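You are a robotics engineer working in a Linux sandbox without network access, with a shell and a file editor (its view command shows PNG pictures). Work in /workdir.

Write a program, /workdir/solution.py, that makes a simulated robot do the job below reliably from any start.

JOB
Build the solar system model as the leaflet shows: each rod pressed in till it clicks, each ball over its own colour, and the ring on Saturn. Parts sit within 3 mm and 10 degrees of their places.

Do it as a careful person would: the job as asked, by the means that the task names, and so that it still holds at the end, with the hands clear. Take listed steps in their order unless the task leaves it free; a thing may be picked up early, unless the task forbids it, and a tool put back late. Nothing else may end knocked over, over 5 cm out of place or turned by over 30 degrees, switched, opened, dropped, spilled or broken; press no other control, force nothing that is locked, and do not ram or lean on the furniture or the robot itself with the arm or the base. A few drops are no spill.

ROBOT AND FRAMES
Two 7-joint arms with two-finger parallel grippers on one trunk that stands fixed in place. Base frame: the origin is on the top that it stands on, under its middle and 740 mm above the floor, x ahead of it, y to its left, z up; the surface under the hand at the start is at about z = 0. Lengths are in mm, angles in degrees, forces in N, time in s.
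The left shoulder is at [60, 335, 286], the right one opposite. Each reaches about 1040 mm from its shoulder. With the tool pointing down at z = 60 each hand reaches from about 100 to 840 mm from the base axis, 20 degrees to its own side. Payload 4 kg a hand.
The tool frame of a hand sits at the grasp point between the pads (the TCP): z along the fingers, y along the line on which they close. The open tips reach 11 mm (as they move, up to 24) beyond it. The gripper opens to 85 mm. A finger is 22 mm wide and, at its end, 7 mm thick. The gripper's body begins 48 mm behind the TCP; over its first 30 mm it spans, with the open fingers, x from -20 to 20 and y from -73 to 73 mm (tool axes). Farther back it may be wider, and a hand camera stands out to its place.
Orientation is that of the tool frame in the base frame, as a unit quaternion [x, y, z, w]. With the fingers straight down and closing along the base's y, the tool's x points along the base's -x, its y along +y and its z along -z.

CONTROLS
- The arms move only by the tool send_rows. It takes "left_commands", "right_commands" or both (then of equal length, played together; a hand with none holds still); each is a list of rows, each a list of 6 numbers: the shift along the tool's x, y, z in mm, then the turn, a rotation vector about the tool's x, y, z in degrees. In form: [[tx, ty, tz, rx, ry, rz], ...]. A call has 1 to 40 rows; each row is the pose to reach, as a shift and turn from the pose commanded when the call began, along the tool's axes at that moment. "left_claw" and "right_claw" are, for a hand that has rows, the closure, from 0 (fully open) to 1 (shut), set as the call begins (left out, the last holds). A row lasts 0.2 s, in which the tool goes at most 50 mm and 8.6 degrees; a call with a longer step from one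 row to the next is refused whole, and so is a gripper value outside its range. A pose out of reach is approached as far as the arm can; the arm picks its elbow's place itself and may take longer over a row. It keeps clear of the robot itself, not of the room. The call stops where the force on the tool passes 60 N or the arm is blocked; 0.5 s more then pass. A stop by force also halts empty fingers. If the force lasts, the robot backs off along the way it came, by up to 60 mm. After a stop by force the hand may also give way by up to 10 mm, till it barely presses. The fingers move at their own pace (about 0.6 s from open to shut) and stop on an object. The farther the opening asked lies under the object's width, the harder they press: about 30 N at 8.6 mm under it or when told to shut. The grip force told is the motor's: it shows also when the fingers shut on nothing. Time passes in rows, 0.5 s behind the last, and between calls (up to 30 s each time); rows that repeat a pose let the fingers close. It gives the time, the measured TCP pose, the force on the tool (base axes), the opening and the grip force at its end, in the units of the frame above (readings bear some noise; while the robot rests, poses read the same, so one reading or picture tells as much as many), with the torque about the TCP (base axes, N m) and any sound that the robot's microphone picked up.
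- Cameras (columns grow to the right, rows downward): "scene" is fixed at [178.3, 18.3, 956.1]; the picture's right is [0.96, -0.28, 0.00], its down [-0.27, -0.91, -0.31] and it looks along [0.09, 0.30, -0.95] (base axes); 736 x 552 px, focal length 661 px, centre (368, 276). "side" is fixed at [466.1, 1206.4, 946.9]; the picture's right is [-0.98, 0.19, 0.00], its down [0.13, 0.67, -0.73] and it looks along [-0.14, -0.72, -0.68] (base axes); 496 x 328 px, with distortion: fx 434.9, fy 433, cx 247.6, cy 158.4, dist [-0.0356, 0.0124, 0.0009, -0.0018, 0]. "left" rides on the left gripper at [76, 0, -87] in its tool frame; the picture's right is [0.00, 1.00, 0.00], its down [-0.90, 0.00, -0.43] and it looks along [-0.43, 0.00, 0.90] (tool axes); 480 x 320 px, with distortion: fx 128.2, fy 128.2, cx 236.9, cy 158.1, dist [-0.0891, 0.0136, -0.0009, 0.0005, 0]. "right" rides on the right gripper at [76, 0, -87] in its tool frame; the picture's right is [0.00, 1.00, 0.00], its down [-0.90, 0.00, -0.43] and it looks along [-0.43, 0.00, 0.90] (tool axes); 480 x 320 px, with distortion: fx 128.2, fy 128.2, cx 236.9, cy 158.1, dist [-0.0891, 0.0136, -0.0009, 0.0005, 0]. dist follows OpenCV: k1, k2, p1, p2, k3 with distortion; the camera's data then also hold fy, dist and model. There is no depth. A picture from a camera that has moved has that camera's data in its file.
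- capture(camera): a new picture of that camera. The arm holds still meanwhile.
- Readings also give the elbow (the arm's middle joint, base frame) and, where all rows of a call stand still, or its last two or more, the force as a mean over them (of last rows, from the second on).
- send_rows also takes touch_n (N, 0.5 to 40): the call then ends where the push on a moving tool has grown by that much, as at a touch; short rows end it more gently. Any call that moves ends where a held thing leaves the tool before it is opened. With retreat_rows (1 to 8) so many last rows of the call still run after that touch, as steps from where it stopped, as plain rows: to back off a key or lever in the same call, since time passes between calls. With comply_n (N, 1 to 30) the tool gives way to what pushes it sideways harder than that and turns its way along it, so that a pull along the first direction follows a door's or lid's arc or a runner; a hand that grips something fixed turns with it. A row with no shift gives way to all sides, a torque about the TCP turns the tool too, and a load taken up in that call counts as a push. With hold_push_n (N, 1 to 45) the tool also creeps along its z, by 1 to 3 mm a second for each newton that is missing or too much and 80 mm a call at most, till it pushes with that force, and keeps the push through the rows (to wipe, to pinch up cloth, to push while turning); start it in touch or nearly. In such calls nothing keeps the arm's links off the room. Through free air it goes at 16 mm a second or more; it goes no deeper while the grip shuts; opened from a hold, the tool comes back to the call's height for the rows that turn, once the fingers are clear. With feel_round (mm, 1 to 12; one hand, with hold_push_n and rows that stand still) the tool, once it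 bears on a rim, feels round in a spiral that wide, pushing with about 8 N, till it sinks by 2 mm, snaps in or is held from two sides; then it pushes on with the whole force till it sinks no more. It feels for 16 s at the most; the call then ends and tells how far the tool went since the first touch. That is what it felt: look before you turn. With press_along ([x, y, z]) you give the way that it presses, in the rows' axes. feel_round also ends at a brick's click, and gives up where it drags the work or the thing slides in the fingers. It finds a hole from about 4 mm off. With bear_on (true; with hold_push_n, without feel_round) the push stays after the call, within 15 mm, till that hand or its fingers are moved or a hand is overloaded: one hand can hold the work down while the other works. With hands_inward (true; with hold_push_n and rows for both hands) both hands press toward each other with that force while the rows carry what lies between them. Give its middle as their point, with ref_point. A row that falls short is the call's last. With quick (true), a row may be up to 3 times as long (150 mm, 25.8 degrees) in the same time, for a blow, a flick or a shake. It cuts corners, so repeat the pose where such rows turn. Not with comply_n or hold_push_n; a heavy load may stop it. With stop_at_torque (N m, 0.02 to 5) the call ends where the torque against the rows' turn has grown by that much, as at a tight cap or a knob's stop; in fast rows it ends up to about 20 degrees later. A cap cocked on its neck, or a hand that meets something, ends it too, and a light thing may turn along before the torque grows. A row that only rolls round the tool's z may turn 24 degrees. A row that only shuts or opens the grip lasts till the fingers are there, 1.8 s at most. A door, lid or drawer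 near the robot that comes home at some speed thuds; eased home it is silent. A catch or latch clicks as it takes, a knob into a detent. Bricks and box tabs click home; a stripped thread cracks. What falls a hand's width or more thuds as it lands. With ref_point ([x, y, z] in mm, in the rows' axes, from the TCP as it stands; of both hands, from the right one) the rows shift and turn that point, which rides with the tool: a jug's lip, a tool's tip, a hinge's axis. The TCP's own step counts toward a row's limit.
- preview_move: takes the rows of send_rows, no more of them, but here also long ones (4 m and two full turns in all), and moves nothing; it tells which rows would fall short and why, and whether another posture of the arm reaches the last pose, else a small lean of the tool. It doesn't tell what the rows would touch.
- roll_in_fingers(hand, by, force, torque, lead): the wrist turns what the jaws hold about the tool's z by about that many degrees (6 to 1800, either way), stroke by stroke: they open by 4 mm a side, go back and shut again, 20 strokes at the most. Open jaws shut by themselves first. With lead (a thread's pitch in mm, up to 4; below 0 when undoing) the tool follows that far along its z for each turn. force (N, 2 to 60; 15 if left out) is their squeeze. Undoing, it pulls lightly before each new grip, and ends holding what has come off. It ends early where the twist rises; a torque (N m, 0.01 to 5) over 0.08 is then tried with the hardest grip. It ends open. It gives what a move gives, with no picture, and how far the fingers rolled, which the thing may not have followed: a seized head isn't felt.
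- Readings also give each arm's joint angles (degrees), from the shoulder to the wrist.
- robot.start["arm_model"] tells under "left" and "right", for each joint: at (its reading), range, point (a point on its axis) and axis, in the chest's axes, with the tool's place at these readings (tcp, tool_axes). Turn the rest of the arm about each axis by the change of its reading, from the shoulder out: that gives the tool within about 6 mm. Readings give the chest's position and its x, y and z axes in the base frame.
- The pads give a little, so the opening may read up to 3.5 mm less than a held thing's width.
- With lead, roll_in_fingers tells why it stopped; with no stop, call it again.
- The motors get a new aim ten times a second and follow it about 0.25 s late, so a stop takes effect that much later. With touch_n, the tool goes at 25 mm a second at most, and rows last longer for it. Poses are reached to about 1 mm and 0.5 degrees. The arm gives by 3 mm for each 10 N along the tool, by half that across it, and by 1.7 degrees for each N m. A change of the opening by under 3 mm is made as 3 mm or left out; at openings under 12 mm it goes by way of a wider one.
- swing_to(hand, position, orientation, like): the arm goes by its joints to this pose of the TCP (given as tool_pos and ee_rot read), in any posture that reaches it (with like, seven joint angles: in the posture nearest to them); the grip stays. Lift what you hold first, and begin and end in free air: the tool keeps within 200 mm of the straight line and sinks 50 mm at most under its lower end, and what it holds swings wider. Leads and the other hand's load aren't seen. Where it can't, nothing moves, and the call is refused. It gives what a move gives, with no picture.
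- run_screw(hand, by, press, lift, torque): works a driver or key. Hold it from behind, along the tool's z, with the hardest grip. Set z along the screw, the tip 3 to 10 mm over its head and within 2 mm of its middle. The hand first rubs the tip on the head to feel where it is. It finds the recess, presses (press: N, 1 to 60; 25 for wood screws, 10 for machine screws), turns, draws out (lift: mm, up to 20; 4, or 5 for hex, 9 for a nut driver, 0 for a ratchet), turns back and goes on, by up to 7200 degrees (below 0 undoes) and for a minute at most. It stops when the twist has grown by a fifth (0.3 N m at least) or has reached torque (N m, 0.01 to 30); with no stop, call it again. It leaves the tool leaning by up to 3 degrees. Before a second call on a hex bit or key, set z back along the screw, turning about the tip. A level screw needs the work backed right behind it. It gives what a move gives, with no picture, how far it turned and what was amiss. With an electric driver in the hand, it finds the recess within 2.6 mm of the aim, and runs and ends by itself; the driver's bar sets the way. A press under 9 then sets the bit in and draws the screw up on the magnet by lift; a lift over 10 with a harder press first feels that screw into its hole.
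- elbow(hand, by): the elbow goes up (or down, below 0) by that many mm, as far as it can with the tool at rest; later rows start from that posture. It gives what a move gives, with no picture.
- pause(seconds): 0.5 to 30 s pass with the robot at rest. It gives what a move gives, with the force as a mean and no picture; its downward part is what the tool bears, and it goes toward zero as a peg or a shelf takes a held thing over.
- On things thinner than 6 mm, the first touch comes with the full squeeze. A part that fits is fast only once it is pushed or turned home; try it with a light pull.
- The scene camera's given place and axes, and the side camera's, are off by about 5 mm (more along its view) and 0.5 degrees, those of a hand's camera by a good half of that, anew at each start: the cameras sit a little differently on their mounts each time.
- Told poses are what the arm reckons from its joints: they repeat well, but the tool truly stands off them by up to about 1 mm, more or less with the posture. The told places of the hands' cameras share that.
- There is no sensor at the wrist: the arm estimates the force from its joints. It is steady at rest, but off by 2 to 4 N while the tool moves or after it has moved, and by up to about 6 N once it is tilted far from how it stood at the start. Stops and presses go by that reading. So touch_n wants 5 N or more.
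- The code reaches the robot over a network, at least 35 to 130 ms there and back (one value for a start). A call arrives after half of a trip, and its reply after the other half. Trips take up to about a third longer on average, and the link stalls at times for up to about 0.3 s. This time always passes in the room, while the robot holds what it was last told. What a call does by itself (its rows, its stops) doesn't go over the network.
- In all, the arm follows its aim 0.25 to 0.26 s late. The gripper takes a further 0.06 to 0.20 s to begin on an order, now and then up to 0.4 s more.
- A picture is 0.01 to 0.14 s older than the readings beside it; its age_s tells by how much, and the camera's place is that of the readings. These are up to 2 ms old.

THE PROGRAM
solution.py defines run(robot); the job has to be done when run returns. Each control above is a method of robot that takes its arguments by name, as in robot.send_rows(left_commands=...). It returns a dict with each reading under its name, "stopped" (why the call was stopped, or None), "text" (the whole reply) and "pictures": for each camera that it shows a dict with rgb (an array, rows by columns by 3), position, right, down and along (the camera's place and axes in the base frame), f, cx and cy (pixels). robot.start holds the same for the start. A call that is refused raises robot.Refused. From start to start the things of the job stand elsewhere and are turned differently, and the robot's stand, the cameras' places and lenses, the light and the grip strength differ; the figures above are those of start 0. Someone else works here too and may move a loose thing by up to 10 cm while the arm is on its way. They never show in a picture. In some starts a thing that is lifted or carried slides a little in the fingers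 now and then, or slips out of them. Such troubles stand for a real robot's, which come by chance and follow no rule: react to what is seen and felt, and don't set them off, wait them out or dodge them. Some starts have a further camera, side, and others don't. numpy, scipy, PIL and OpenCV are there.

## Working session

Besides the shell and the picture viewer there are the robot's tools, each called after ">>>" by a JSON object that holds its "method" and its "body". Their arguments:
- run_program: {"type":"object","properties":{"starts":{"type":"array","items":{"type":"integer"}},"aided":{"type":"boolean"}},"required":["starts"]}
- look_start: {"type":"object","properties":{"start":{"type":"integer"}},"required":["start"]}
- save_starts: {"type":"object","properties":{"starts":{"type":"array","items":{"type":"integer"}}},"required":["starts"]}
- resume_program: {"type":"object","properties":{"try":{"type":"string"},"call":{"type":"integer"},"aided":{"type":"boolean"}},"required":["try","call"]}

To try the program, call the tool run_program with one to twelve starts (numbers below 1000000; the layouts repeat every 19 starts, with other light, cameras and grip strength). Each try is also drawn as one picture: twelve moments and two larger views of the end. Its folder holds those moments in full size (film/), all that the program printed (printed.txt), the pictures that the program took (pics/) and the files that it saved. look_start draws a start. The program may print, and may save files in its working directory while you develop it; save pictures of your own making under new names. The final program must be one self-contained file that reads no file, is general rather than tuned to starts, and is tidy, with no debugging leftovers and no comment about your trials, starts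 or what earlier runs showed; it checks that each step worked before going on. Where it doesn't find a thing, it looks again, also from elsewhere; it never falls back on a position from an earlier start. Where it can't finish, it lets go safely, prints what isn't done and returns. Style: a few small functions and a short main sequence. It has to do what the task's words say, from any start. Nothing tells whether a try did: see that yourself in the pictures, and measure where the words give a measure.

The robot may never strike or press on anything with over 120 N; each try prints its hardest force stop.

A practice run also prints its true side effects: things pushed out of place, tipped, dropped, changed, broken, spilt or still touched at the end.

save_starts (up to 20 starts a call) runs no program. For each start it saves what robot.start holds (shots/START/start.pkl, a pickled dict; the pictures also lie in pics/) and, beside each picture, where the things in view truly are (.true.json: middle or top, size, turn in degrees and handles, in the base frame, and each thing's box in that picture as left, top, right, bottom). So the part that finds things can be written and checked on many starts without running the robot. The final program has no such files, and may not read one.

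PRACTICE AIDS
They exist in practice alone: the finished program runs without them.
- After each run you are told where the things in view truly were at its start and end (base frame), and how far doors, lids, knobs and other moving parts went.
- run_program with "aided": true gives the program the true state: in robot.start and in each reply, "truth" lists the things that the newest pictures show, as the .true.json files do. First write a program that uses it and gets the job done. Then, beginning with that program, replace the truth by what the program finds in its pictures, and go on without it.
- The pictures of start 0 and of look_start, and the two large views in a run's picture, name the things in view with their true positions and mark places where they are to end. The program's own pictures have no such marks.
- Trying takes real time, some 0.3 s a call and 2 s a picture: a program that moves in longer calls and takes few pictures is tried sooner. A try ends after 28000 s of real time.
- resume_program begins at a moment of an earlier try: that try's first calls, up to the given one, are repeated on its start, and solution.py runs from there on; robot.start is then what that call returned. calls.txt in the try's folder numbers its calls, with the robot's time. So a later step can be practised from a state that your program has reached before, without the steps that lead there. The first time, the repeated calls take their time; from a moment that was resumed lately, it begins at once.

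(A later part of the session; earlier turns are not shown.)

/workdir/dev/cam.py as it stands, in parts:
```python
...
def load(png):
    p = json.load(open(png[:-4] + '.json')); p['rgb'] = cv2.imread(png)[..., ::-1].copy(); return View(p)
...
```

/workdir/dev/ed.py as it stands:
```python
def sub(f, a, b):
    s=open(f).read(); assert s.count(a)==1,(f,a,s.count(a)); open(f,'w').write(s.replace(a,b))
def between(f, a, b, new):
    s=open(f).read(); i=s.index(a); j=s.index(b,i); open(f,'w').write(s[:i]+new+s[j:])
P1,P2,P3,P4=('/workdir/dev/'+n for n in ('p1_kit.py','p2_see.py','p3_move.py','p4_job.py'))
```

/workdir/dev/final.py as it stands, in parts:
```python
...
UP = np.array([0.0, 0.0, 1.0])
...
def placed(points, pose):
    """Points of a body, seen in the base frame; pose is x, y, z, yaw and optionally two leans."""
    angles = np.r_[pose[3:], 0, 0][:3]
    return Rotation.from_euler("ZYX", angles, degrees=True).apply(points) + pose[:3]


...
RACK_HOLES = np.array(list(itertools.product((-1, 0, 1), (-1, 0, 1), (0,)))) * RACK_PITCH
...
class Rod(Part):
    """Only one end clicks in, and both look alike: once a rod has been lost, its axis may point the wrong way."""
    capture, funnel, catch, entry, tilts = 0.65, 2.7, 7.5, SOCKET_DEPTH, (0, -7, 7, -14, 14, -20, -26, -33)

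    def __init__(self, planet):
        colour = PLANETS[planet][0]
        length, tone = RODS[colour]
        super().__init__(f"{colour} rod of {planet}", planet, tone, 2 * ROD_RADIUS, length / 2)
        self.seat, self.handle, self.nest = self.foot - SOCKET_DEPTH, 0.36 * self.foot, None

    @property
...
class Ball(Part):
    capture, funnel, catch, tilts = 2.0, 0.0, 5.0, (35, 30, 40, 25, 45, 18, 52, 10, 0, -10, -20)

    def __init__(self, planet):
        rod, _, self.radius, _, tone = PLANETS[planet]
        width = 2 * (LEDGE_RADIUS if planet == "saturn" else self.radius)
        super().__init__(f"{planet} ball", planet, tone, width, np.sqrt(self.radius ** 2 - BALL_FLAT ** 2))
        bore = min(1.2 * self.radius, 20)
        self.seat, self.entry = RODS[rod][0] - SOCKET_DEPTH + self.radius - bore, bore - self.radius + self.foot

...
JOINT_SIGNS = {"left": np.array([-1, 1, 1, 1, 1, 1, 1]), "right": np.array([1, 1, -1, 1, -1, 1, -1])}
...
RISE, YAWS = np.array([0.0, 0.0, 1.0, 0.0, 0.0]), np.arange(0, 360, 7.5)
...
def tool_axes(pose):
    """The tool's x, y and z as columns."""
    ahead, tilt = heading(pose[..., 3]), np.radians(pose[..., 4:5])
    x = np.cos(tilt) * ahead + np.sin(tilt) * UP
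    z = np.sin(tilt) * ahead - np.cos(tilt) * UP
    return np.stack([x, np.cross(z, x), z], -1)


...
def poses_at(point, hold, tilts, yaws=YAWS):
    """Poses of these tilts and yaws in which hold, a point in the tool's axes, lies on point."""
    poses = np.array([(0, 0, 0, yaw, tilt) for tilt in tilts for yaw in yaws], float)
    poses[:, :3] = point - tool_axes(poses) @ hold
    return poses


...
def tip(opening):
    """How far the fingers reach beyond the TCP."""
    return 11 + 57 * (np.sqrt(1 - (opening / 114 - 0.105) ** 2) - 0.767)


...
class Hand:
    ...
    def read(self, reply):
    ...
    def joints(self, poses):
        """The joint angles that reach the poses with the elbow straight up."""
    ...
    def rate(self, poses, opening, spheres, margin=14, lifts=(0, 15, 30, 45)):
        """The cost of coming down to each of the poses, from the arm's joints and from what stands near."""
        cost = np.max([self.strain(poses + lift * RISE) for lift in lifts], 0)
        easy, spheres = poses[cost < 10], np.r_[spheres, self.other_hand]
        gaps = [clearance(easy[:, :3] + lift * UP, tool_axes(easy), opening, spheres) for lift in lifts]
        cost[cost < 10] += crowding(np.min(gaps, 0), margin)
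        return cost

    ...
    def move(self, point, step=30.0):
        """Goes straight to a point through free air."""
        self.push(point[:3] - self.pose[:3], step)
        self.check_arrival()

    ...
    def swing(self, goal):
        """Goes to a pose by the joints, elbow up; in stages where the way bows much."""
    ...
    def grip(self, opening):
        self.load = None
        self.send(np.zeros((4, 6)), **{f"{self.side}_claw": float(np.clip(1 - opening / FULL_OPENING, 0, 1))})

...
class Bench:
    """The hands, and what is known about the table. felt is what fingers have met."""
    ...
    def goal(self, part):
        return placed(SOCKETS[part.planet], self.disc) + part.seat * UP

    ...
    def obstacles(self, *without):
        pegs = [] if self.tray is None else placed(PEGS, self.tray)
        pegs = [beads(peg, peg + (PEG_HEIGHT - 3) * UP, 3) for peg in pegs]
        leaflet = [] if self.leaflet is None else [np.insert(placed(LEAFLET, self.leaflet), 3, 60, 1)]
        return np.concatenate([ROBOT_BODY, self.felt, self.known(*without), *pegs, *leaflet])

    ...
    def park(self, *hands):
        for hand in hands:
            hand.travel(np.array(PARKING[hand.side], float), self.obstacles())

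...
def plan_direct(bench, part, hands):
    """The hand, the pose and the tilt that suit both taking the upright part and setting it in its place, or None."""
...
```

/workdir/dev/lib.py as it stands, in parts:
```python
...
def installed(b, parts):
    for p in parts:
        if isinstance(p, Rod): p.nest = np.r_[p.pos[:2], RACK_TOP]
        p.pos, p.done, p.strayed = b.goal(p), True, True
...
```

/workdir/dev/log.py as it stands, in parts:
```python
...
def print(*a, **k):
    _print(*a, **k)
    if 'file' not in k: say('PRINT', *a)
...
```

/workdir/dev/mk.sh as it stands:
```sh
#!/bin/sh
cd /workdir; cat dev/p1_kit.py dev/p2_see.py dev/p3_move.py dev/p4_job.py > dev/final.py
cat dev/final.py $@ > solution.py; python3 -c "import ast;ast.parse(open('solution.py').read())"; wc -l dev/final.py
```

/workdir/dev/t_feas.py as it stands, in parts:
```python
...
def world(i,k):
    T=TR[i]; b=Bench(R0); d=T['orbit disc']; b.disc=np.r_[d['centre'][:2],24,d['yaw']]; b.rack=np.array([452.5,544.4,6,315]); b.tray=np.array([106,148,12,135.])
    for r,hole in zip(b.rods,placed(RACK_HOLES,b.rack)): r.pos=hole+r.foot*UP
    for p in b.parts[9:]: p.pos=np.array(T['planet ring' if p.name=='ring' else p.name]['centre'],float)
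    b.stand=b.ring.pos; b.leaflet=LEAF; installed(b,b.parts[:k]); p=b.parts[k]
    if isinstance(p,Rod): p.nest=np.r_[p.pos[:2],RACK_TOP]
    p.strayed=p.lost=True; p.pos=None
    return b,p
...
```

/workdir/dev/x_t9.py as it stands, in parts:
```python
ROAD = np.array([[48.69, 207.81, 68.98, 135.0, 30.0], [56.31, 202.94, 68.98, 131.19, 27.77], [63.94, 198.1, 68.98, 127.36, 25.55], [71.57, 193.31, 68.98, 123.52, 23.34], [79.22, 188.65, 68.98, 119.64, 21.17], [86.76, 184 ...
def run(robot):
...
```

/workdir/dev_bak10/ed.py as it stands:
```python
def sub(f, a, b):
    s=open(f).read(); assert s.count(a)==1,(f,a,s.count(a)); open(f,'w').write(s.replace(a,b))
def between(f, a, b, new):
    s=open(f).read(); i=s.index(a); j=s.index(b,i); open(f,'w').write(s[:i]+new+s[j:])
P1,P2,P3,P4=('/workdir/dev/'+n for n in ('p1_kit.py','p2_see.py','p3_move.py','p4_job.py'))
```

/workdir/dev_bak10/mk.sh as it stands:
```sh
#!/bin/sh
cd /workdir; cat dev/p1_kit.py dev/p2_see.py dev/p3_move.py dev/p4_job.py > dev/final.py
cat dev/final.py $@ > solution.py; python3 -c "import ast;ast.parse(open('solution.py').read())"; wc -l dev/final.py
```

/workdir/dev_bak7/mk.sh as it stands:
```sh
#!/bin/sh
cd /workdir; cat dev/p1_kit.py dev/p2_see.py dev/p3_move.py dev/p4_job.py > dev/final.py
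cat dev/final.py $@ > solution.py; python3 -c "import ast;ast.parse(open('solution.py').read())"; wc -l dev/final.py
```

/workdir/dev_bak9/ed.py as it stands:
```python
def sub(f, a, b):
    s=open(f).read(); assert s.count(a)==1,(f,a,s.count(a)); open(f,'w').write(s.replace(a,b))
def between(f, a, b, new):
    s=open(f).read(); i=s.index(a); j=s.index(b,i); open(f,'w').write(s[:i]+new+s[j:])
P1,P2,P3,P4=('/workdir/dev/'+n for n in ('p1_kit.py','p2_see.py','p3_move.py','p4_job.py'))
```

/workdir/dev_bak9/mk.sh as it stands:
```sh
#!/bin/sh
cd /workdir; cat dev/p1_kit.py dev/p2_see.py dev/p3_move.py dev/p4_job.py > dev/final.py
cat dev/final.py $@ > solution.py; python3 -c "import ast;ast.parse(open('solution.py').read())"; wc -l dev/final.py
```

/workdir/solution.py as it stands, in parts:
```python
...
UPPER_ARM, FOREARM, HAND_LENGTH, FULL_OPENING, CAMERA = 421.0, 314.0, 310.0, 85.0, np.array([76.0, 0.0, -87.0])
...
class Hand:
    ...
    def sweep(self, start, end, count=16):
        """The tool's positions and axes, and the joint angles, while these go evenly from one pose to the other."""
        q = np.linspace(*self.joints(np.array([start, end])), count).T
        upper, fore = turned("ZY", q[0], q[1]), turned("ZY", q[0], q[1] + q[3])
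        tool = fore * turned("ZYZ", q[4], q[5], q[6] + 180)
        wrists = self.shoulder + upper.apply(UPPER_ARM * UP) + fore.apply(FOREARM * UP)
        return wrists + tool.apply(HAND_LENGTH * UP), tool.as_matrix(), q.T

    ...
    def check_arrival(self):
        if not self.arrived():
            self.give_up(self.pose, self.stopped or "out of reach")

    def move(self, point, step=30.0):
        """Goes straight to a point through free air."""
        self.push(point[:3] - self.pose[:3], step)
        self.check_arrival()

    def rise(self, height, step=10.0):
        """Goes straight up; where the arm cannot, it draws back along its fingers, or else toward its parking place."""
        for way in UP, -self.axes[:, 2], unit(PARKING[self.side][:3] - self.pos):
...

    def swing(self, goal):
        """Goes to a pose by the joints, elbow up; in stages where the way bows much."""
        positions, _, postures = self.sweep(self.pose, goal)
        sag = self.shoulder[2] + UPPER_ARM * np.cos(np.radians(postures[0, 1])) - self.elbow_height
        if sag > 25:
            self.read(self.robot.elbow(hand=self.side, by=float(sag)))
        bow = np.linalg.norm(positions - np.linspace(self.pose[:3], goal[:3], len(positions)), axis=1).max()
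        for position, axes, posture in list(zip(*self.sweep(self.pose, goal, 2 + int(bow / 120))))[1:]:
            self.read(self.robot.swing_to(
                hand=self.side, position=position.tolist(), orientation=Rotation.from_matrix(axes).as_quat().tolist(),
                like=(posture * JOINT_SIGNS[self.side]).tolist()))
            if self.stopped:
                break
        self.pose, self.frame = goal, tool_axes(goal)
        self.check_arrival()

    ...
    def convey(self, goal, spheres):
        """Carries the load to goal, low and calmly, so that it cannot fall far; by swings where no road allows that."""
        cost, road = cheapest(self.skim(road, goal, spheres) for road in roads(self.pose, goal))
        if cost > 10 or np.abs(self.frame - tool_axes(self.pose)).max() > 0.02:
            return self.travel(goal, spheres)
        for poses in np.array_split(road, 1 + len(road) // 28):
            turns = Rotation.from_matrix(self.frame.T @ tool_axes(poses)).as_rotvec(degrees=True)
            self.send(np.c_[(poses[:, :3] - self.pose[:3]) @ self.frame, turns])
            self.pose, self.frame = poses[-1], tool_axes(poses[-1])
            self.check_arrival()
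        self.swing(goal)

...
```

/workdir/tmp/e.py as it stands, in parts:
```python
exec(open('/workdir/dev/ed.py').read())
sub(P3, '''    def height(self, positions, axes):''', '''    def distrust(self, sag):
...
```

```bash
cd /workdir; cp -r dev dev_bak10; cat dev/x_t9.py; cat runs/044_start311/printed.txt | cut -c1-220 | head -40; cat dev/t_feas.py | head -60; cat dev/t_dry.py | head -80
```

```text
ROAD = np.array([[48.69, 207.81, 68.98, 135.0, 30.0], [56.31, 202.94, 68.98, 131.19, 27.77], [63.94, 198.1, 68.98, 127.36, 25.55], [71.57, 193.31, 68.98, 123.52, 23.34], [79.22, 188.65, 68.98, 119.64, 21.17], [86.76, 184.13, 69.84, 115.8, 19.05], [93.48, 180.31, 76.51, 112.33, 17.22], [100.53, 176.43, 80.98, 108.65, 15.34], [108.26, 172.42, 80.98, 104.57, 13.36], [116.01, 168.78, 80.98, 100.39, 11.47], [123.77, 165.43, 80.98, 96.13, 9.67], [131.54, 162.47, 80.98, 91.77, 7.99], [139.3, 160.16, 80.98, 87.27, 6.49], [146.32, 158.48, 84.93, 83.1, 5.26], [152.59, 157.36, 92.86, 79.29, 4.27], [158.43, 156.96, 101.58, 75.59, 3.54], [164.45, 156.83, 108.98, 71.7, 2.86], [171.78, 157.54, 108.98, 66.77, 2.3], [178.81, 159.29, 108.98, 61.79, 2.07], [185.54, 161.9, 108.98, 56.81, 2.12], [191.93, 165.35, 108.98, 51.84, 2.46], [198.3, 169.91, 108.98, 47.15, 3.12], [206.72, 178.2, 108.98, 45.0, 4.66], [214.5, 188.31, 108.98, 45.0, 6.79], [221.04, 198.94, 108.98, 45.0, 9.22], [225.66, 207.77, 102.93, 45.0, 11.31], [229.19, 215.15, 92.79, 45.0, 13.1], [231.63, 220.91, 81.05, 45.0, 14.53], [234.06, 226.68, 69.31, 45.0, 15.96], [235.66, 230.87, 81.37, 45.0, 17.02], [237.23, 235.01, 94.11, 45.0, 18.06], [238.8, 239.15, 106.86, 45.0, 19.11], [241.49, 246.79, 116.67, 45.0, 21.06], [244.57, 255.75, 123.98, 45.0, 23.36], [248.3, 267.06, 123.98, 45.0, 26.28], [251.93, 278.38, 123.98, 45.0, 29.21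], [252.91, 281.45, 133.98, 45.0, 30.0]])
def run(robot):
    b = Bench(robot); b.park(*b.hands.values()); h = b.hands['right']
    for size in (4, 20):
        road = ROAD + 25 * RISE
        h.grip(32); h.swing(road[0] + 80 * RISE); h.move(road[0])
        for k in range(1, len(road), size):
            poses = road[k:k + size]
            r = robot.send_rows(right_commands=np.c_[(poses[:, :3] - h.pose[:3]) @ h.frame, Rotation.from_matrix(h.frame.T @ tool_axes(poses)).as_rotvec(degrees=True)].tolist())
            h.pose, h.frame = poses[-1], tool_axes(poses[-1]); h.read(r)
            print(poses[-1].round().astype(int), (h.joints(poses[-1:])[0] * JOINT_SIGNS['right']).round().astype(int), np.int32(r['right_joint angles']), np.int32(r['right_elbow']), r['stopped'])
        try: h.move(h.pose + 100 * RISE); h.swing(h.pose); b.park(h)
        except Exception as e: print(e); break
[ 79 189  94 120  21] [ 80  35   0 107 -33  25  68] [ 84  34   6 108 -41  26  76] [ 89 -94 633] None
[108 172 106 105  13] [ 81  33   0 104 -10  31  31] [ 96  33  22 105 -32  34  51] [ 39 -96 635] None
[139 160 106  87   6] [80 35  0 99 -1 40  8] [102  37  33 100 -30  44  33] [ 13 -76 619] None
[164 157 134  72   3] [78 34  0 93  0 50 -7] [102  37  39  95 -28  54  18] [ 10 -74 616] None
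[192 165 134  52   2] [ 76  36   0  89   1  52 -25] [102  41  45  91 -32  58   3] [  6 -53 598] None
[221 199 134  45   9] [ 76  38   0  87   6  47 -35] [103  44  48  89 -35  54  -1] [  0 -41 585] None
[234 227  94  45  16] [ 77  42   0  90  15  36 -43] [103  47  45  92 -39  41   0] [ -6 -22 565] None
[241 247 142  45  21] [ 78  38   0  88  19  37 -47] [107  45  50  90 -36  42  -2] [-21 -38 577] None
[253 281 159  45  30] [ 81  39   0  88  33  32 -61] [109  45  49  90 -34  32  -7] [-31 -40 576] None
[192 165 134  52   2] [ 76  36   0  89   1  52 -25] [102  41  45  91 -32  58   3] [  6 -52 597] None
[253 281 159  45  30] [ 81  39   0  88  33  32 -61] [109  45  49  90 -33  32  -7] [-32 -41 577] None
# how often a fallen part can be got at; usage: t_feas.py kind[,kind] N
exec(open('/workdir/dev/lib.py').read())
TR=[{t['name']:t for f in glob.glob(f'/workdir/shots/{i}/pics/*.true.json') for t in json.load(open(f))['things']} for i in range(19)]
LEAF=spot_leaflet(View(R0.start['pictures']['scene']))
def world(i,k):
    T=TR[i]; b=Bench(R0); d=T['orbit disc']; b.disc=np.r_[d['centre'][:2],24,d['yaw']]; b.rack=np.array([452.5,544.4,6,315]); b.tray=np.array([106,148,12,135.])
    for r,hole in zip(b.rods,placed(RACK_HOLES,b.rack)): r.pos=hole+r.foot*UP
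    for p in b.parts[9:]: p.pos=np.array(T['planet ring' if p.name=='ring' else p.name]['centre'],float)
    b.stand=b.ring.pos; b.leaflet=LEAF; installed(b,b.parts[:k]); p=b.parts[k]
    if isinstance(p,Rod): p.nest=np.r_[p.pos[:2],RACK_TOP]
    p.strayed=p.lost=True; p.pos=None
    return b,p
def sample(kind,seed):
    rng=np.random.default_rng(seed); what,where=kind.split('-')
    b,p=world(rng.integers(19),rng.integers(9)+9*(what=='ball'))
    while True:
        c={'disc':b.disc,'rack':b.rack,'tray':b.tray,'gap':(b.disc+b.rack)/2,'table':np.array([200,200,0.]),'edge':b.disc}[where][:3]*[1,1,0]
        xy=c+np.r_[rng.uniform(-1,1,2)*{'table':280,'gap':110,'edge':160}.get(where,130),0]
        p.axis=heading(rng.uniform(0,360)) if what=='rod' else UP if what=='post' or rng.random()<.25 else unit(rng.normal(size=3))
        p.pos=b.resting(p,xy[None])[0]; fl=b.floor(xy[None])[0]; ondisc=np.linalg.norm(xy[:2]-b.disc[:2])<DISC_RADIUS
        if {'disc':not ondisc,'rack':ondisc or fl!=24,'tray':fl!=12}.get(where,fl!=0) or not on_table(xy[None],5)[0]: continue
        if where=='edge' and np.linalg.norm(xy[:2]-b.disc[:2])>DISC_RADIUS+p.width/2+8: continue
        if what=='rod' and p.pos[2]>fl+5: continue
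        s,o=p.spheres(),b.crowd(p.pos,p)
        if (np.linalg.norm(s[:,None,:3]-o[:,:3],axis=-1)-s[:,3:]-o[:,3]).min()>0: return b,p
class Found(Exception): pass
def can(b,p):
    if plan_grasp(b,p,list(b.hands.values())): return 'grip'
    pos,ax=p.pos,p.axis; b.use=lambda h:h; globals()['reach_down']=lambda *a:0
    def push(h,shift,**k): raise Found(shift-NUDGE_SLACK*unit(shift))
    Hand.grip,Hand.push=lambda *a:0,push
    try:
        for n in (1,2,3):
            at=p.pos
            try: nudge(b,p)
            except Found as f: p.pos=at; p.axis=pushed(p,f.args[0]).axis; p.pos=np.minimum(at+f.args[0],b.resting(p,at+f.args[0][None])[0])
            if V: print('  nudged',at,p.pos)
            if plan_grasp(b,p,list(b.hands.values())): return f'nudge{n}'
    except Setback: return None
    finally: p.pos,p.axis,p.nudged=pos,ax,[]
V=0
if __name__=='__main__':
    import collections
    for kind in sys.argv[1].split(','):
        C=collections.Counter(); t0=time.time(); bad=[]
        for seed in range(int(sys.argv[2])):
            b,p=sample(kind,seed); r=can(b,p); group=b.rods if isinstance(p,Rod) else b.balls
            if not r and isinstance(p,Ball) and 'tray' not in kind:
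                keep=[q.pos for q in b.balls]
                for q in b.balls: q.pos=None if q.done else q.pos
                r=can(b,p); r=r and 'bare '+r
                for q,x in zip(b.balls,keep): q.pos=x
            if not r:
                installed(b,[q for q in group if q is not p and not q.done]); r=can(b,p); r=r and 'later '+r
            C[r]+=1
            if not r: bad.append((seed,*p.pos[:2].round().astype(int).tolist()))
        print(kind,dict(C),f'{time.time()-t0:.0f}s',bad,flush=True)
# dry run of all moves on saved starts, without the simulator
import sys,pickle,json,glob,time
exec(open('dev/final.py').read())
np.set_printoptions(precision=0,suppress=True,linewidth=200)
G=globals(); CUR={}
def swing(h,goal):
    P,A,Q=h.sweep(h.pose,goal,48); b=CUR['b']; sp=CUR['sp']; loose=sp[len(ROBOT_BODY):] if len(sp)>len(ROBOT_BODY) else ROBOT_BODY
    global BOUNDS; B=BOUNDS; BOUNDS=np.array([[0,0,-1,500.]])
    gl=clearance(P,A,h.opening,loose,h.load); gb=clearance(P,A,h.opening,ROBOT_BODY,h.load); BOUNDS=B
    gw=clearance(P,A,h.opening,np.array([[9e3,0,0,1]]),None)
    if gl.min()<12 or gb.min()<2 or gw.min()<5: CUR['out'].append(f"   {CUR['p']} {h.side[0]} {h.pose}->{goal} loose {gl.min():.0f}@{gl.argmin()} body {gb.min():.0f}@{gb.argmin()} bounds {gw.min():.0f}")
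    CUR['n']+=1; setp(h,goal)
def setp(h,p): h.pose=p; h.pos=p[:3]; h.axes=h.frame=tool_axes(p); h.stopped=None; CUR['bend']=max(CUR['bend'],h.joints(p[None])[0,3])
def push(h,shift,step=1,**k): setp(h,h.pose+np.r_[shift,0,0])
def grip(h,o): h.load=None; h.opening=o if o else CUR['w']-.5
_route=Hand.route
def route(h,g,sp,ra):
    CUR['sp']=sp; r=_route(h,g,sp,ra); CUR['via']+=len(r)>2; return r
class V: hide=lambda *a:0
Hand.convey=lambda h,g,s:setp(h,g)
Hand.swing,Hand.push,Hand.grip,Hand.look,Hand.route=swing,push,grip,lambda h:V(),route
locate=lambda *a:None; disc_in=lambda v,g:g; slide=lambda *a:0; fit_part=lambda *a:1
def lower_in(h,p,s): setp(h,s); return True
_ph=press_home
def press_home(b,h,r): h.clicked=True; CUR['w']=.5; return _ph(b,h,r)
_pd=plan_direct
def plan_direct(b,p,hs):
    r=_pd(b,p,hs)
    if r is None: CUR['out'].append(f'   NO PLAN {p.name}')
    elif len(hs)>1 and isinstance(p,Ball): CUR['plans'].append(f"{p.name[:3]}:{r[0].side[0]}{r[1][4]:.0f}")
    return r
for i in (map(int,sys.argv[1:]) if sys.argv[1:] else range(19)):
    s=pickle.load(open(f'shots/{i}/start.pkl','rb')); T={t['name']:t for f in glob.glob(f'shots/{i}/pics/*.true.json') for t in json.load(open(f))['things']}
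    class R: start=s
    b=Bench(R); t0=time.time(); CUR.update(b=b,out=[],n=0,via=0,bend=0,p='start',plans=[])
    d=T['orbit disc']; b.disc=np.r_[d['centre'][:2],24,d['yaw']]; b.rack=np.array([452.5,544.4,6,315]); b.tray=np.array([106,148,12,135.])
    for r,hole in zip(b.rods,placed(RACK_HOLES,b.rack)): r.pos=hole+r.foot*UP
    for p in b.parts[9:]: p.pos=np.array(T['planet ring' if p.name=='ring' else p.name]['centre'],float)
    b.stand=b.ring.pos; b.leaflet=spot_leaflet(View(s['pictures']['scene']))
    b.park(*b.hands.values())
    for h in b.hands.values():
        poses, spheres = poses_at(b.disc[:3], [5, 0, 135], range(-20, 41, 10)), b.obstacles()
        poses=poses[h.rate(poses, h.opening, spheres, 45, [0]) < 0.8]; list(look_around(b, h, poses, spheres, tool_axes(poses).reshape(-1,9),5))
    b.park(*b.hands.values())
    for p in b.parts:
        CUR.update(p=p.name,w=p.width)
        try: install(b,p)
        except Setback as e: CUR['out'].append(f'   SETBACK {p.name} {e}'); break
    b.park(*b.hands.values())
    print(i,f"swings {CUR['n']} vias {CUR['via']} bend {CUR['bend']:.1f} {time.time()-t0:.0f}s",*CUR['plans']); print('\n'.join(CUR['out']),end='\n' if CUR['out'] else '',flush=True)
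```

```bash
cd /workdir; python3 - <<'E'
s=open('dev/x_t9.py').read()
road=s[:s.index('def run')]
open('dev/x_t10.py','w').write(road+'''def run(robot):
    b = Bench(robot); b.park(*b.hands.values()); h = b.hands['right']
    for size, by in ((7, 60), (7, None)):
        road = ROAD + 25 * RISE
        h.grip(32); h.swing(road[0] + 80 * RISE); h.move(road[0])
        for k in range(1, len(road), size):
            poses = road[k:k + size]
            r = robot.send_rows(right_commands=np.c_[(poses[:, :3] - h.pose[:3]) @ h.frame, Rotation.from_matrix(h.frame.T @ tool_axes(poses)).as_rotvec(degrees=True)].tolist())
            h.pose, h.frame = poses[-1], tool_axes(poses[-1]); h.read(r)
            q = h.joints(poses[-1:])[0]
            print(r['t'], poses[-1].round().astype(int), (q * JOINT_SIGNS['right']).round().astype(int), np.int32(r['right_joint angles']), np.int32(r['right_elbow']), r['stopped'])
            if abs(r['right_joint angles'][2]) > 12:
                sag = 286 + 421 * np.cos(np.radians(q[1])) - r['right_elbow'][2]
                r = robot.elbow(hand='right', by=float(by or max(sag, 1)))
                print('   lifted', round(sag), r['t'], np.int32(r['right_joint angles']), np.int32(r['right_elbow']), np.round(r['right_tool_pos'] - h.pose[:3], 1), r['stopped'], r['text'].split(chr(10))[-1][:100])
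        try: h.move(h.pose + 100 * RISE); h.swing(h.pose); b.park(h)
        except Exception as e: print(e); break
''')
E
sh dev/mk.sh dev/x_t10.py; grep -n "elbow" runs/043_start311/calls.txt | head; grep -c elbow runs/043_start30*/calls.txt
```

```text
1616 dev/final.py
388:388 719.4 s elbow
631:631 1264.3 s elbow
runs/043_start301/calls.txt:1
runs/043_start302/calls.txt:2
runs/043_start303/calls.txt:3
runs/043_start304/calls.txt:2
runs/043_start305/calls.txt:2
runs/043_start307/calls.txt:2
runs/043_start308/calls.txt:4
runs/043_start309/calls.txt:2
```

>>> {"method": "run_program", "body": {"starts": [311], "aided": true}}

```text
start 311: the program ran to its end; ended at 84 s after 40 calls; force stops 0; side effects: none; picture: runs/045_start311/film.png
truly, at the start (base frame, mm): orbit disc middle [332.0, 364.0, 12.0], turned -129.0 degrees; sun ball middle [217.0, 139.0, 39.0], turned -135.0 degrees; mercury ball middle [112.0, 125.0, 23.0], turned -108.0 degrees; venus ball middle [4.0, 182.0, 25.0], turned -141.0 degrees; earth ball middle [166.0, 88.0, 26.0], turned -135.0 degrees; mars ball middle [116.0, 226.0, 24.0], turned -138.0 degrees; jupiter ball middle [115.0, 37.0, 35.0], turned -135.0 degrees; saturn ball middle [55.0, 98.0, 30.0], turned -135.0 degrees; uranus ball middle [157.0, 199.0, 28.0], turned -135.0 degrees; neptune ball middle [46.0, 209.0, 28.0], turned -135.0 degrees; planet ring middle [562.0, 435.0, 17.0], turned 135.0 degrees; long rod middle [460.0, 467.0, 57.0], turned 135.0 degrees; medium rod middle [417.0, 509.0, 46.0], turned 135.0 degrees; medium rod middle [453.0, 544.0, 46.0], turned 135.0 degrees; medium rod middle [488.0, 580.0, 46.0], turned 135.0 degrees; short rod middle [375.0, 552.0, 35.0], turned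 135.0 degrees
truly, at the end (base frame, mm): orbit disc middle [332.0, 364.0, 12.0], turned -129.0 degrees; sun ball middle [217.0, 139.0, 39.0], turned -135.0 degrees; mercury ball middle [112.0, 125.0, 23.0], turned -108.0 degrees; venus ball middle [4.0, 182.0, 25.0], turned -141.0 degrees; earth ball middle [166.0, 88.0, 26.0], turned -135.0 degrees; mars ball middle [116.0, 226.0, 24.0], turned -138.0 degrees; jupiter ball middle [115.0, 37.0, 35.0], turned -135.0 degrees; saturn ball middle [55.0, 98.0, 30.0], turned -135.0 degrees; uranus ball middle [157.0, 199.0, 28.0], turned -135.0 degrees; neptune ball middle [46.0, 209.0, 28.0], turned -135.0 degrees; planet ring middle [562.0, 435.0, 17.0], turned 135.0 degrees; long rod middle [460.0, 467.0, 57.0], turned 135.0 degrees; medium rod middle [417.0, 509.0, 46.0], turned 135.0 degrees; medium rod middle [453.0, 544.0, 46.0], turned 135.0 degrees; medium rod middle [488.0, 580.0, 46.0], turned 135.0 degrees; short rod middle [375.0, 552.0, 35.0], turned 135.0 degrees
7   3] [ 76  37   0  88   2  52 -30] [ 90  37  24  90 -17  53 -13] [ 65 -73 619] None
   lifted 5 34.0 [ 84  36  15  89 -10  52 -19] [ 89 -80 624] [-0.2 -0.1 -0.1] None chest axes: [[1.0, 0.0, 0.0], [0.0, 1.0, 0.0], [0.0, 0.0, 1.0]]
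36.1 [234 227  94  45  16] [ 77  42   0  90  15  36 -43] [ 88  41  18  91  -7  34 -24] [ 73 -48 597] None
   lifted 3 37.1 [ 88  41  19  91  -7  34 -25] [ 71 -48 597] [ 0.2 -0.5 -0.5] None chest axes: [[1.0, 0.0, 0.0], [0.0, 1.0, 0.0], [0.0, 0.0, 1.0]]
39.1 [252 278 149  45  29] [ 80  39   0  89  33  32 -60] [ 96  40  26  90  -2  28 -32] [ 34 -56 604] None
   lifted 8 40.5 [ 91  39  17  90  11  28 -43] [ 61 -62 611] [0.3 0.2 0.1] None chest axes: [[1.0, 0.0, 0.0], [0.0, 1.0, 0.0], [0.0, 0.0, 1.0]]
41.4 [253 281 159  45  30] [ 81  39   0  88  33  32 -61] [ 91  38  17  89  11  28 -43] [ 60 -66 614] None
   lifted 1 42.3 [ 91  38  17  89  11  28 -43] [ 59 -66 613] [-0.1 -0.1 -0.5] None chest axes: [[1.0, 0.0, 0.0], [0.0, 1.0, 0.0], [0.0, 0.0, 1.0]]
59.7 [101 176 106 109  15] [ 81  33   0 105 -15  29  39] [ 94  33  19 106 -35  32  57] [ 48 -98 636] None
   lifted 2 60.6 [ 94  33  19 106 -35  33  57] [ 47 -98 636] [0.4 0.1 0.2] None chest axes: [[1.0, 0.0, 0.0], [0.0, 1.0, 0.0], [0.0, 0.0, 1.0]]
62.8 [153 157 118  79   4] [79 35  0 96  0 45  0] [103  38  37  97 -29  49  25] [  6 -73 615] None
   lifted 17 64.2 [ 93  35  22  97 -17  46  15] [ 50 -85 628] [-0.5  0.2  0. ] None chest axes: [[1.0, 0.0, 0.0], [0.0, 1.0, 0.0], [0.0, 0.0, 1.0]]
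66.3 [198 170 134  47   3] [ 76  37   0  88   2  52 -30] [ 94  38  31  90 -21  54 -10] [ 47 -66 613] None
   lifted 10 67.4 [ 90  37  24  90 -16  53 -14] [ 64 -73 619] [-0.2  0.2 -0.1] None chest axes: [[1.0, 0.0, 0.0], [0.0, 1.0, 0.0], [0.0, 0.0, 1.0]]
69.5 [234 227  94  45  16] [ 77  42   0  90  15  36 -43] [ 92  42  25  91 -16  35 -17] [ 53 -42 592] None
   lifted 9 70.7 [ 90  42  22  91 -11  34 -22] [ 61 -45 596] [-0.7  0.2 -0. ] None chest axes: [[1.0, 0.0, 0.0], [0.0, 1.0, 0.0], [0.0, 0.0, 1.0]]
72.7 [252 278 149  45  29] [ 80  39   0  89  33  32 -60] [ 98  40  29  90  -6  27 -29] [ 27 -53 601] None
   lifted 11 74.2 [ 93  39  20  90   6  27 -39] [ 52 -60 609] [ 0.5  0.4 -0.2] None chest axes: [[1.0, 0.0, 0.0], [0.0, 1.0, 0.0], [0.0, 0.0, 1.0]]
75.0 [253 281 159  45  30] [ 81  39   0  88  33  32 -61] [ 93  38  21  90   6  27 -39] [ 50 -65 613] None
   lifted 2 75.9 [ 93  38  21  90   6  27 -39] [ 49 -64 612] [-0.2 -0.8 -0.5] None chest axes: [[1.0, 0.0, 0.0], [0.0, 1.0, 0.0], [0.0, 0.0, 1.0]]
```

```bash
cd /workdir; cp dev/clean_043.py solution.py; python3 - <<'E'
exec(open('/workdir/dev/ed.py').read())
sub(P3,'''    def swing(self, goal):
        """Goes to a pose by the joints, elbow up; in stages where the way bows much."""
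        positions, _, postures = self.sweep(self.pose, goal)
        sag = self.shoulder[2] + UPPER_ARM * np.cos(np.radians(postures[0, 1])) - self.elbow_height
        if sag > 25:
            self.read(self.robot.elbow(hand=self.side, by=float(sag)))
''','''    def lift_elbow(self, slack):
        """Raises the elbow if it has drifted aside so far that it has sunk by more than slack."""
        pitch = self.joints(self.pose[None])[0, 1]
        sag = self.shoulder[2] + UPPER_ARM * np.cos(np.radians(pitch)) - self.elbow_height
        if sag > slack:
            self.read(self.robot.elbow(hand=self.side, by=max(float(sag), 60.0)))

    def swing(self, goal):
        """Goes to a pose by the joints, elbow up; in stages where the way bows much."""
        self.lift_elbow(25)
        positions = self.sweep(self.pose, goal)[0]
''')
sub(P3,'1 + len(road) // 28','1 + len(road) // 9')
sub(P3,'''            self.check_arrival()
        self.swing(goal)
''','''            self.check_arrival()
            self.lift_elbow(5)
        self.swing(goal)
''')
E
ls runs/043_start312; python3 - <<'E'
import json,glob
for i in range(19):
    T={t['name']:t for f in glob.glob(f'/workdir/shots/{i}/pics/*.true.json') for t in json.load(open(f))['things']}
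    print(i,T['orbit disc']['centre'][:2],T['orbit disc']['yaw'],T['planet ring']['centre'][:2],end=' | ')
E
```

```text
calls.txt
film
film.png
pics
printed.txt
solution.py
0 [341.0, 312.0] -143.0 [562.0, 435.0] | 1 [338.0, 302.0] -123.0 [560.0, 434.0] | 2 [318.0, 328.0] -131.0 [562.0, 435.0] | 3 [346.0, 306.0] -122.0 [565.0, 433.0] | 4 [342.0, 324.0] -130.0 [562.0, 435.0] | 5 [326.0, 361.0] -127.0 [562.0, 435.0] | 6 [313.0, 364.0] -140.0 [560.0, 439.0] | 7 [332.0, 364.0] -129.0 [562.0, 435.0] | 8 [322.0, 338.0] -137.0 [562.0, 435.0] | 9 [325.0, 307.0] -128.0 [562.0, 435.0] | 10 [351.0, 322.0] -148.0 [562.0, 435.0] | 11 [320.0, 351.0] -140.0 [562.0, 435.0] | 12 [314.0, 302.0] -141.0 [562.0, 435.0] | 13 [325.0, 369.0] -134.0 [562.0, 435.0] | 14 [365.0, 332.0] -135.0 [562.0, 435.0] | 15 [322.0, 282.0] -136.0 [562.0, 435.0] | 16 [319.0, 324.0] -132.0 [562.0, 433.0] | 17 [346.0, 364.0] -137.0 [562.0, 435.0] | 18 [340.0, 334.0] -121.0 [560.0, 435.0] | 
```

View /workdir/runs/043_start312/film.png

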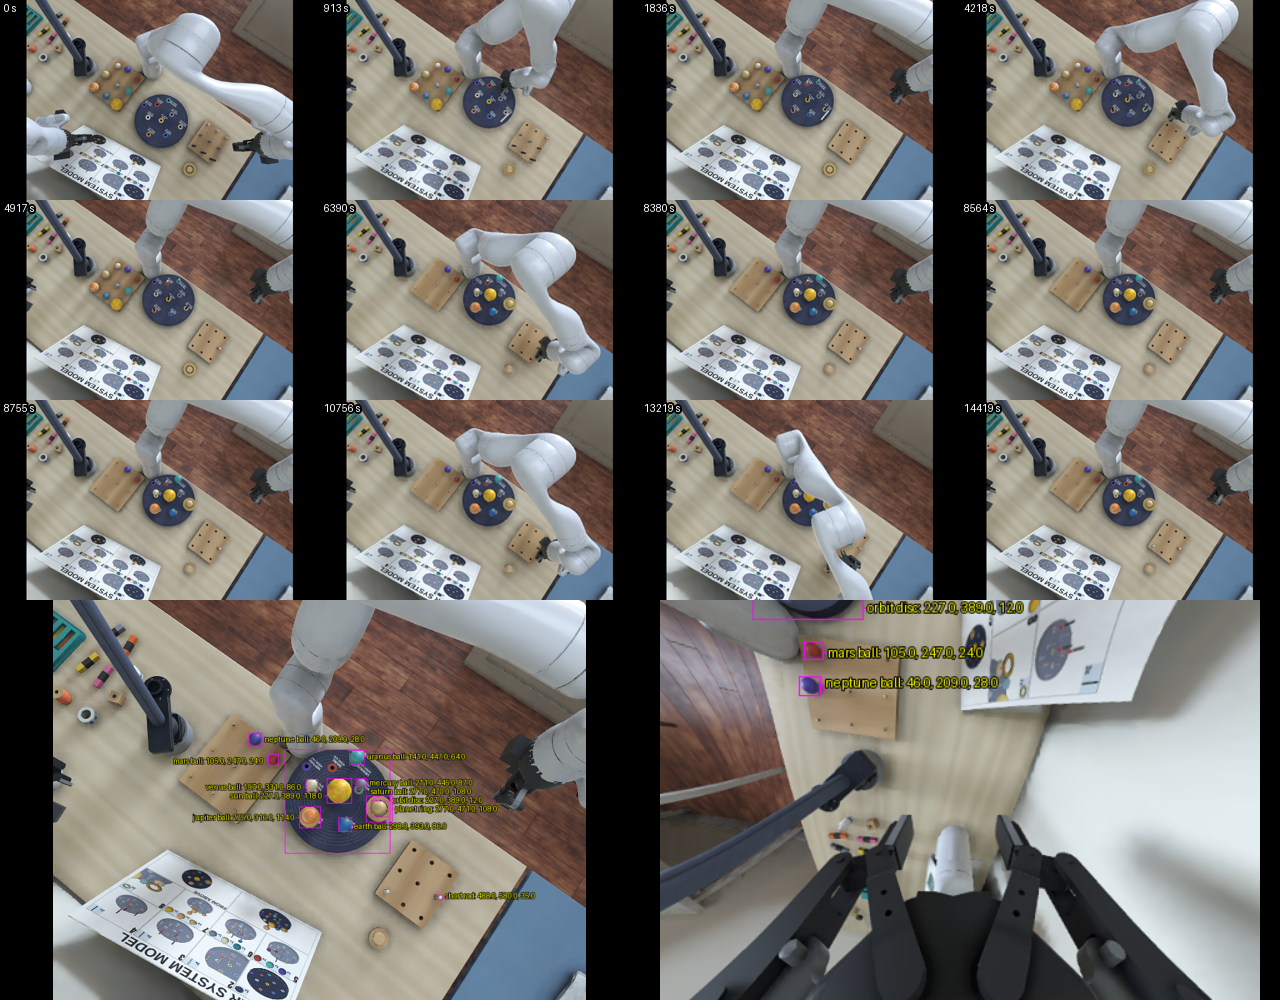

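```bash
cd /workdir; cat > dev/t_disc.py <<'E'
# feasibility of all steps with the disc somewhere else
__name__='x'; exec(open('/workdir/dev/t_feas.py').read())
def check(x,y,yaw):
    b,p=world(8,0); b.rods[0].pos=placed(RACK_HOLES,b.rack)[0]+29*UP; b.rods[0].nest=None; b.disc=np.array([x,y,24,yaw],float); out=[]
    hs=list(b.hands.values())
    for p in b.parts:
        plan=plan_direct(b,p,hs); s=''
        if plan is None: s='NONE'
        elif plan[2]<-21: s=f'{plan[0].side[0]}{plan[2]}'
        installed(b,[p])
        if isinstance(p,Rod):
            h=b.hands['left']; top=b.goal(p)+p.foot*UP
            cs=[h.rate(poses_at(top,[0,0,tip(0)],[t]),0,b.obstacles(p),lifts=[-15,0,20]).min() for t in (0,-5,-10,-15,-20,-25,-32,-38,-45)]
            if min(cs[:6])>1.5: s+=' press '+str(np.round(cs[4:],1).tolist())
        if s: out.append(f'{p.name[-12:]}: {s}')
    print((x,y,yaw),'; '.join(out),flush=True)
for a in eval(sys.argv[1]): check(*a)
E
python3 - <<'E'
exec(open('/workdir/dev/ed.py').read())
sub(P1,'(0, -7, 7, -14, 14, -20, -26, -33)','(0, -7, 7, -14, 14, -20, -26, -33, -39)')
sub(P1,'18, 52, 10, 0, -10, -20)','18, 52, 10, 0, -10, -20, -30, -39)')
E
time python3 dev/t_disc.py "[(227,389,-142),(237,350,-135),(240,330,-150),(245,310,-148),(250,350,-125),(260,330,-140),(240,420,-130),(300,420,-135),(320,220,-135),(400,260,-135),(420,330,-135),(270,280,-140)]"
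```

```text
(227, 389, -142) d of neptune: l-39 press [124.6, 51.0, 4.9, 0.0, 0.0]; od of uranus: l-26;  rod of mars: l-33 press [40.0, 5.1, 0.0, 0.0, 0.0]; rod of venus: l-26; neptune ball: l-39; uranus ball: l-30; mars ball: l-39
(237, 350, -135) d of neptune: l-33; od of uranus: l-33 press [34.9, 3.3, 0.0, 0.0, 0.0];  rod of mars: l-33 press [51.1, 10.2, 0.0, 0.0, 0.0]; neptune ball: l-30; uranus ball: l-30; mars ball: l-39
(240, 330, -150) d of neptune: l-33 press [55.4, 11.4, 0.0, 0.0, 0.0]; od of uranus: l-26;  rod of mars: l-33 press [43.4, 6.5, 0.0, 0.0, 0.0]; neptune ball: l-39; uranus ball: l-30; mars ball: l-39
(245, 310, -148) d of neptune: l-26; od of uranus: l-33;  rod of mars: l-33 press [31.0, 2.2, 0.0, 0.0, 0.0]; neptune ball: l-30; uranus ball: l-30; mars ball: NONE
(250, 350, -125) d of neptune: l-26; od of uranus: l-33 press [42.6, 6.2, 0.0, 0.0, 0.0];  rod of mars: l-33; uranus ball: l-30; mars ball: l-39
(260, 330, -140) d of neptune: l-26; od of uranus: l-26;  rod of mars: l-26; uranus ball: l-30; mars ball: l-39
(240, 420, -130) d of neptune: l-33 press [40.3, 5.2, 0.0, 0.0, 0.0];  rod of mars: l-26; neptune ball: l-30; mars ball: l-39; saturn ball: r-39
(300, 420, -135) 
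(320, 220, -135) d of neptune: NONE press [10.6, 11.9, 22.6, 11.3, 11.6]
(400, 260, -135) 
(420, 330, -135) saturn ball: r-39
(270, 280, -140) d of neptune: l-33; od of uranus: l-26;  rod of mars: l-26; uranus ball: r-30; mars ball: r-30
real	1m20.179s
user	1m20.249s
sys	0m0.092s
```

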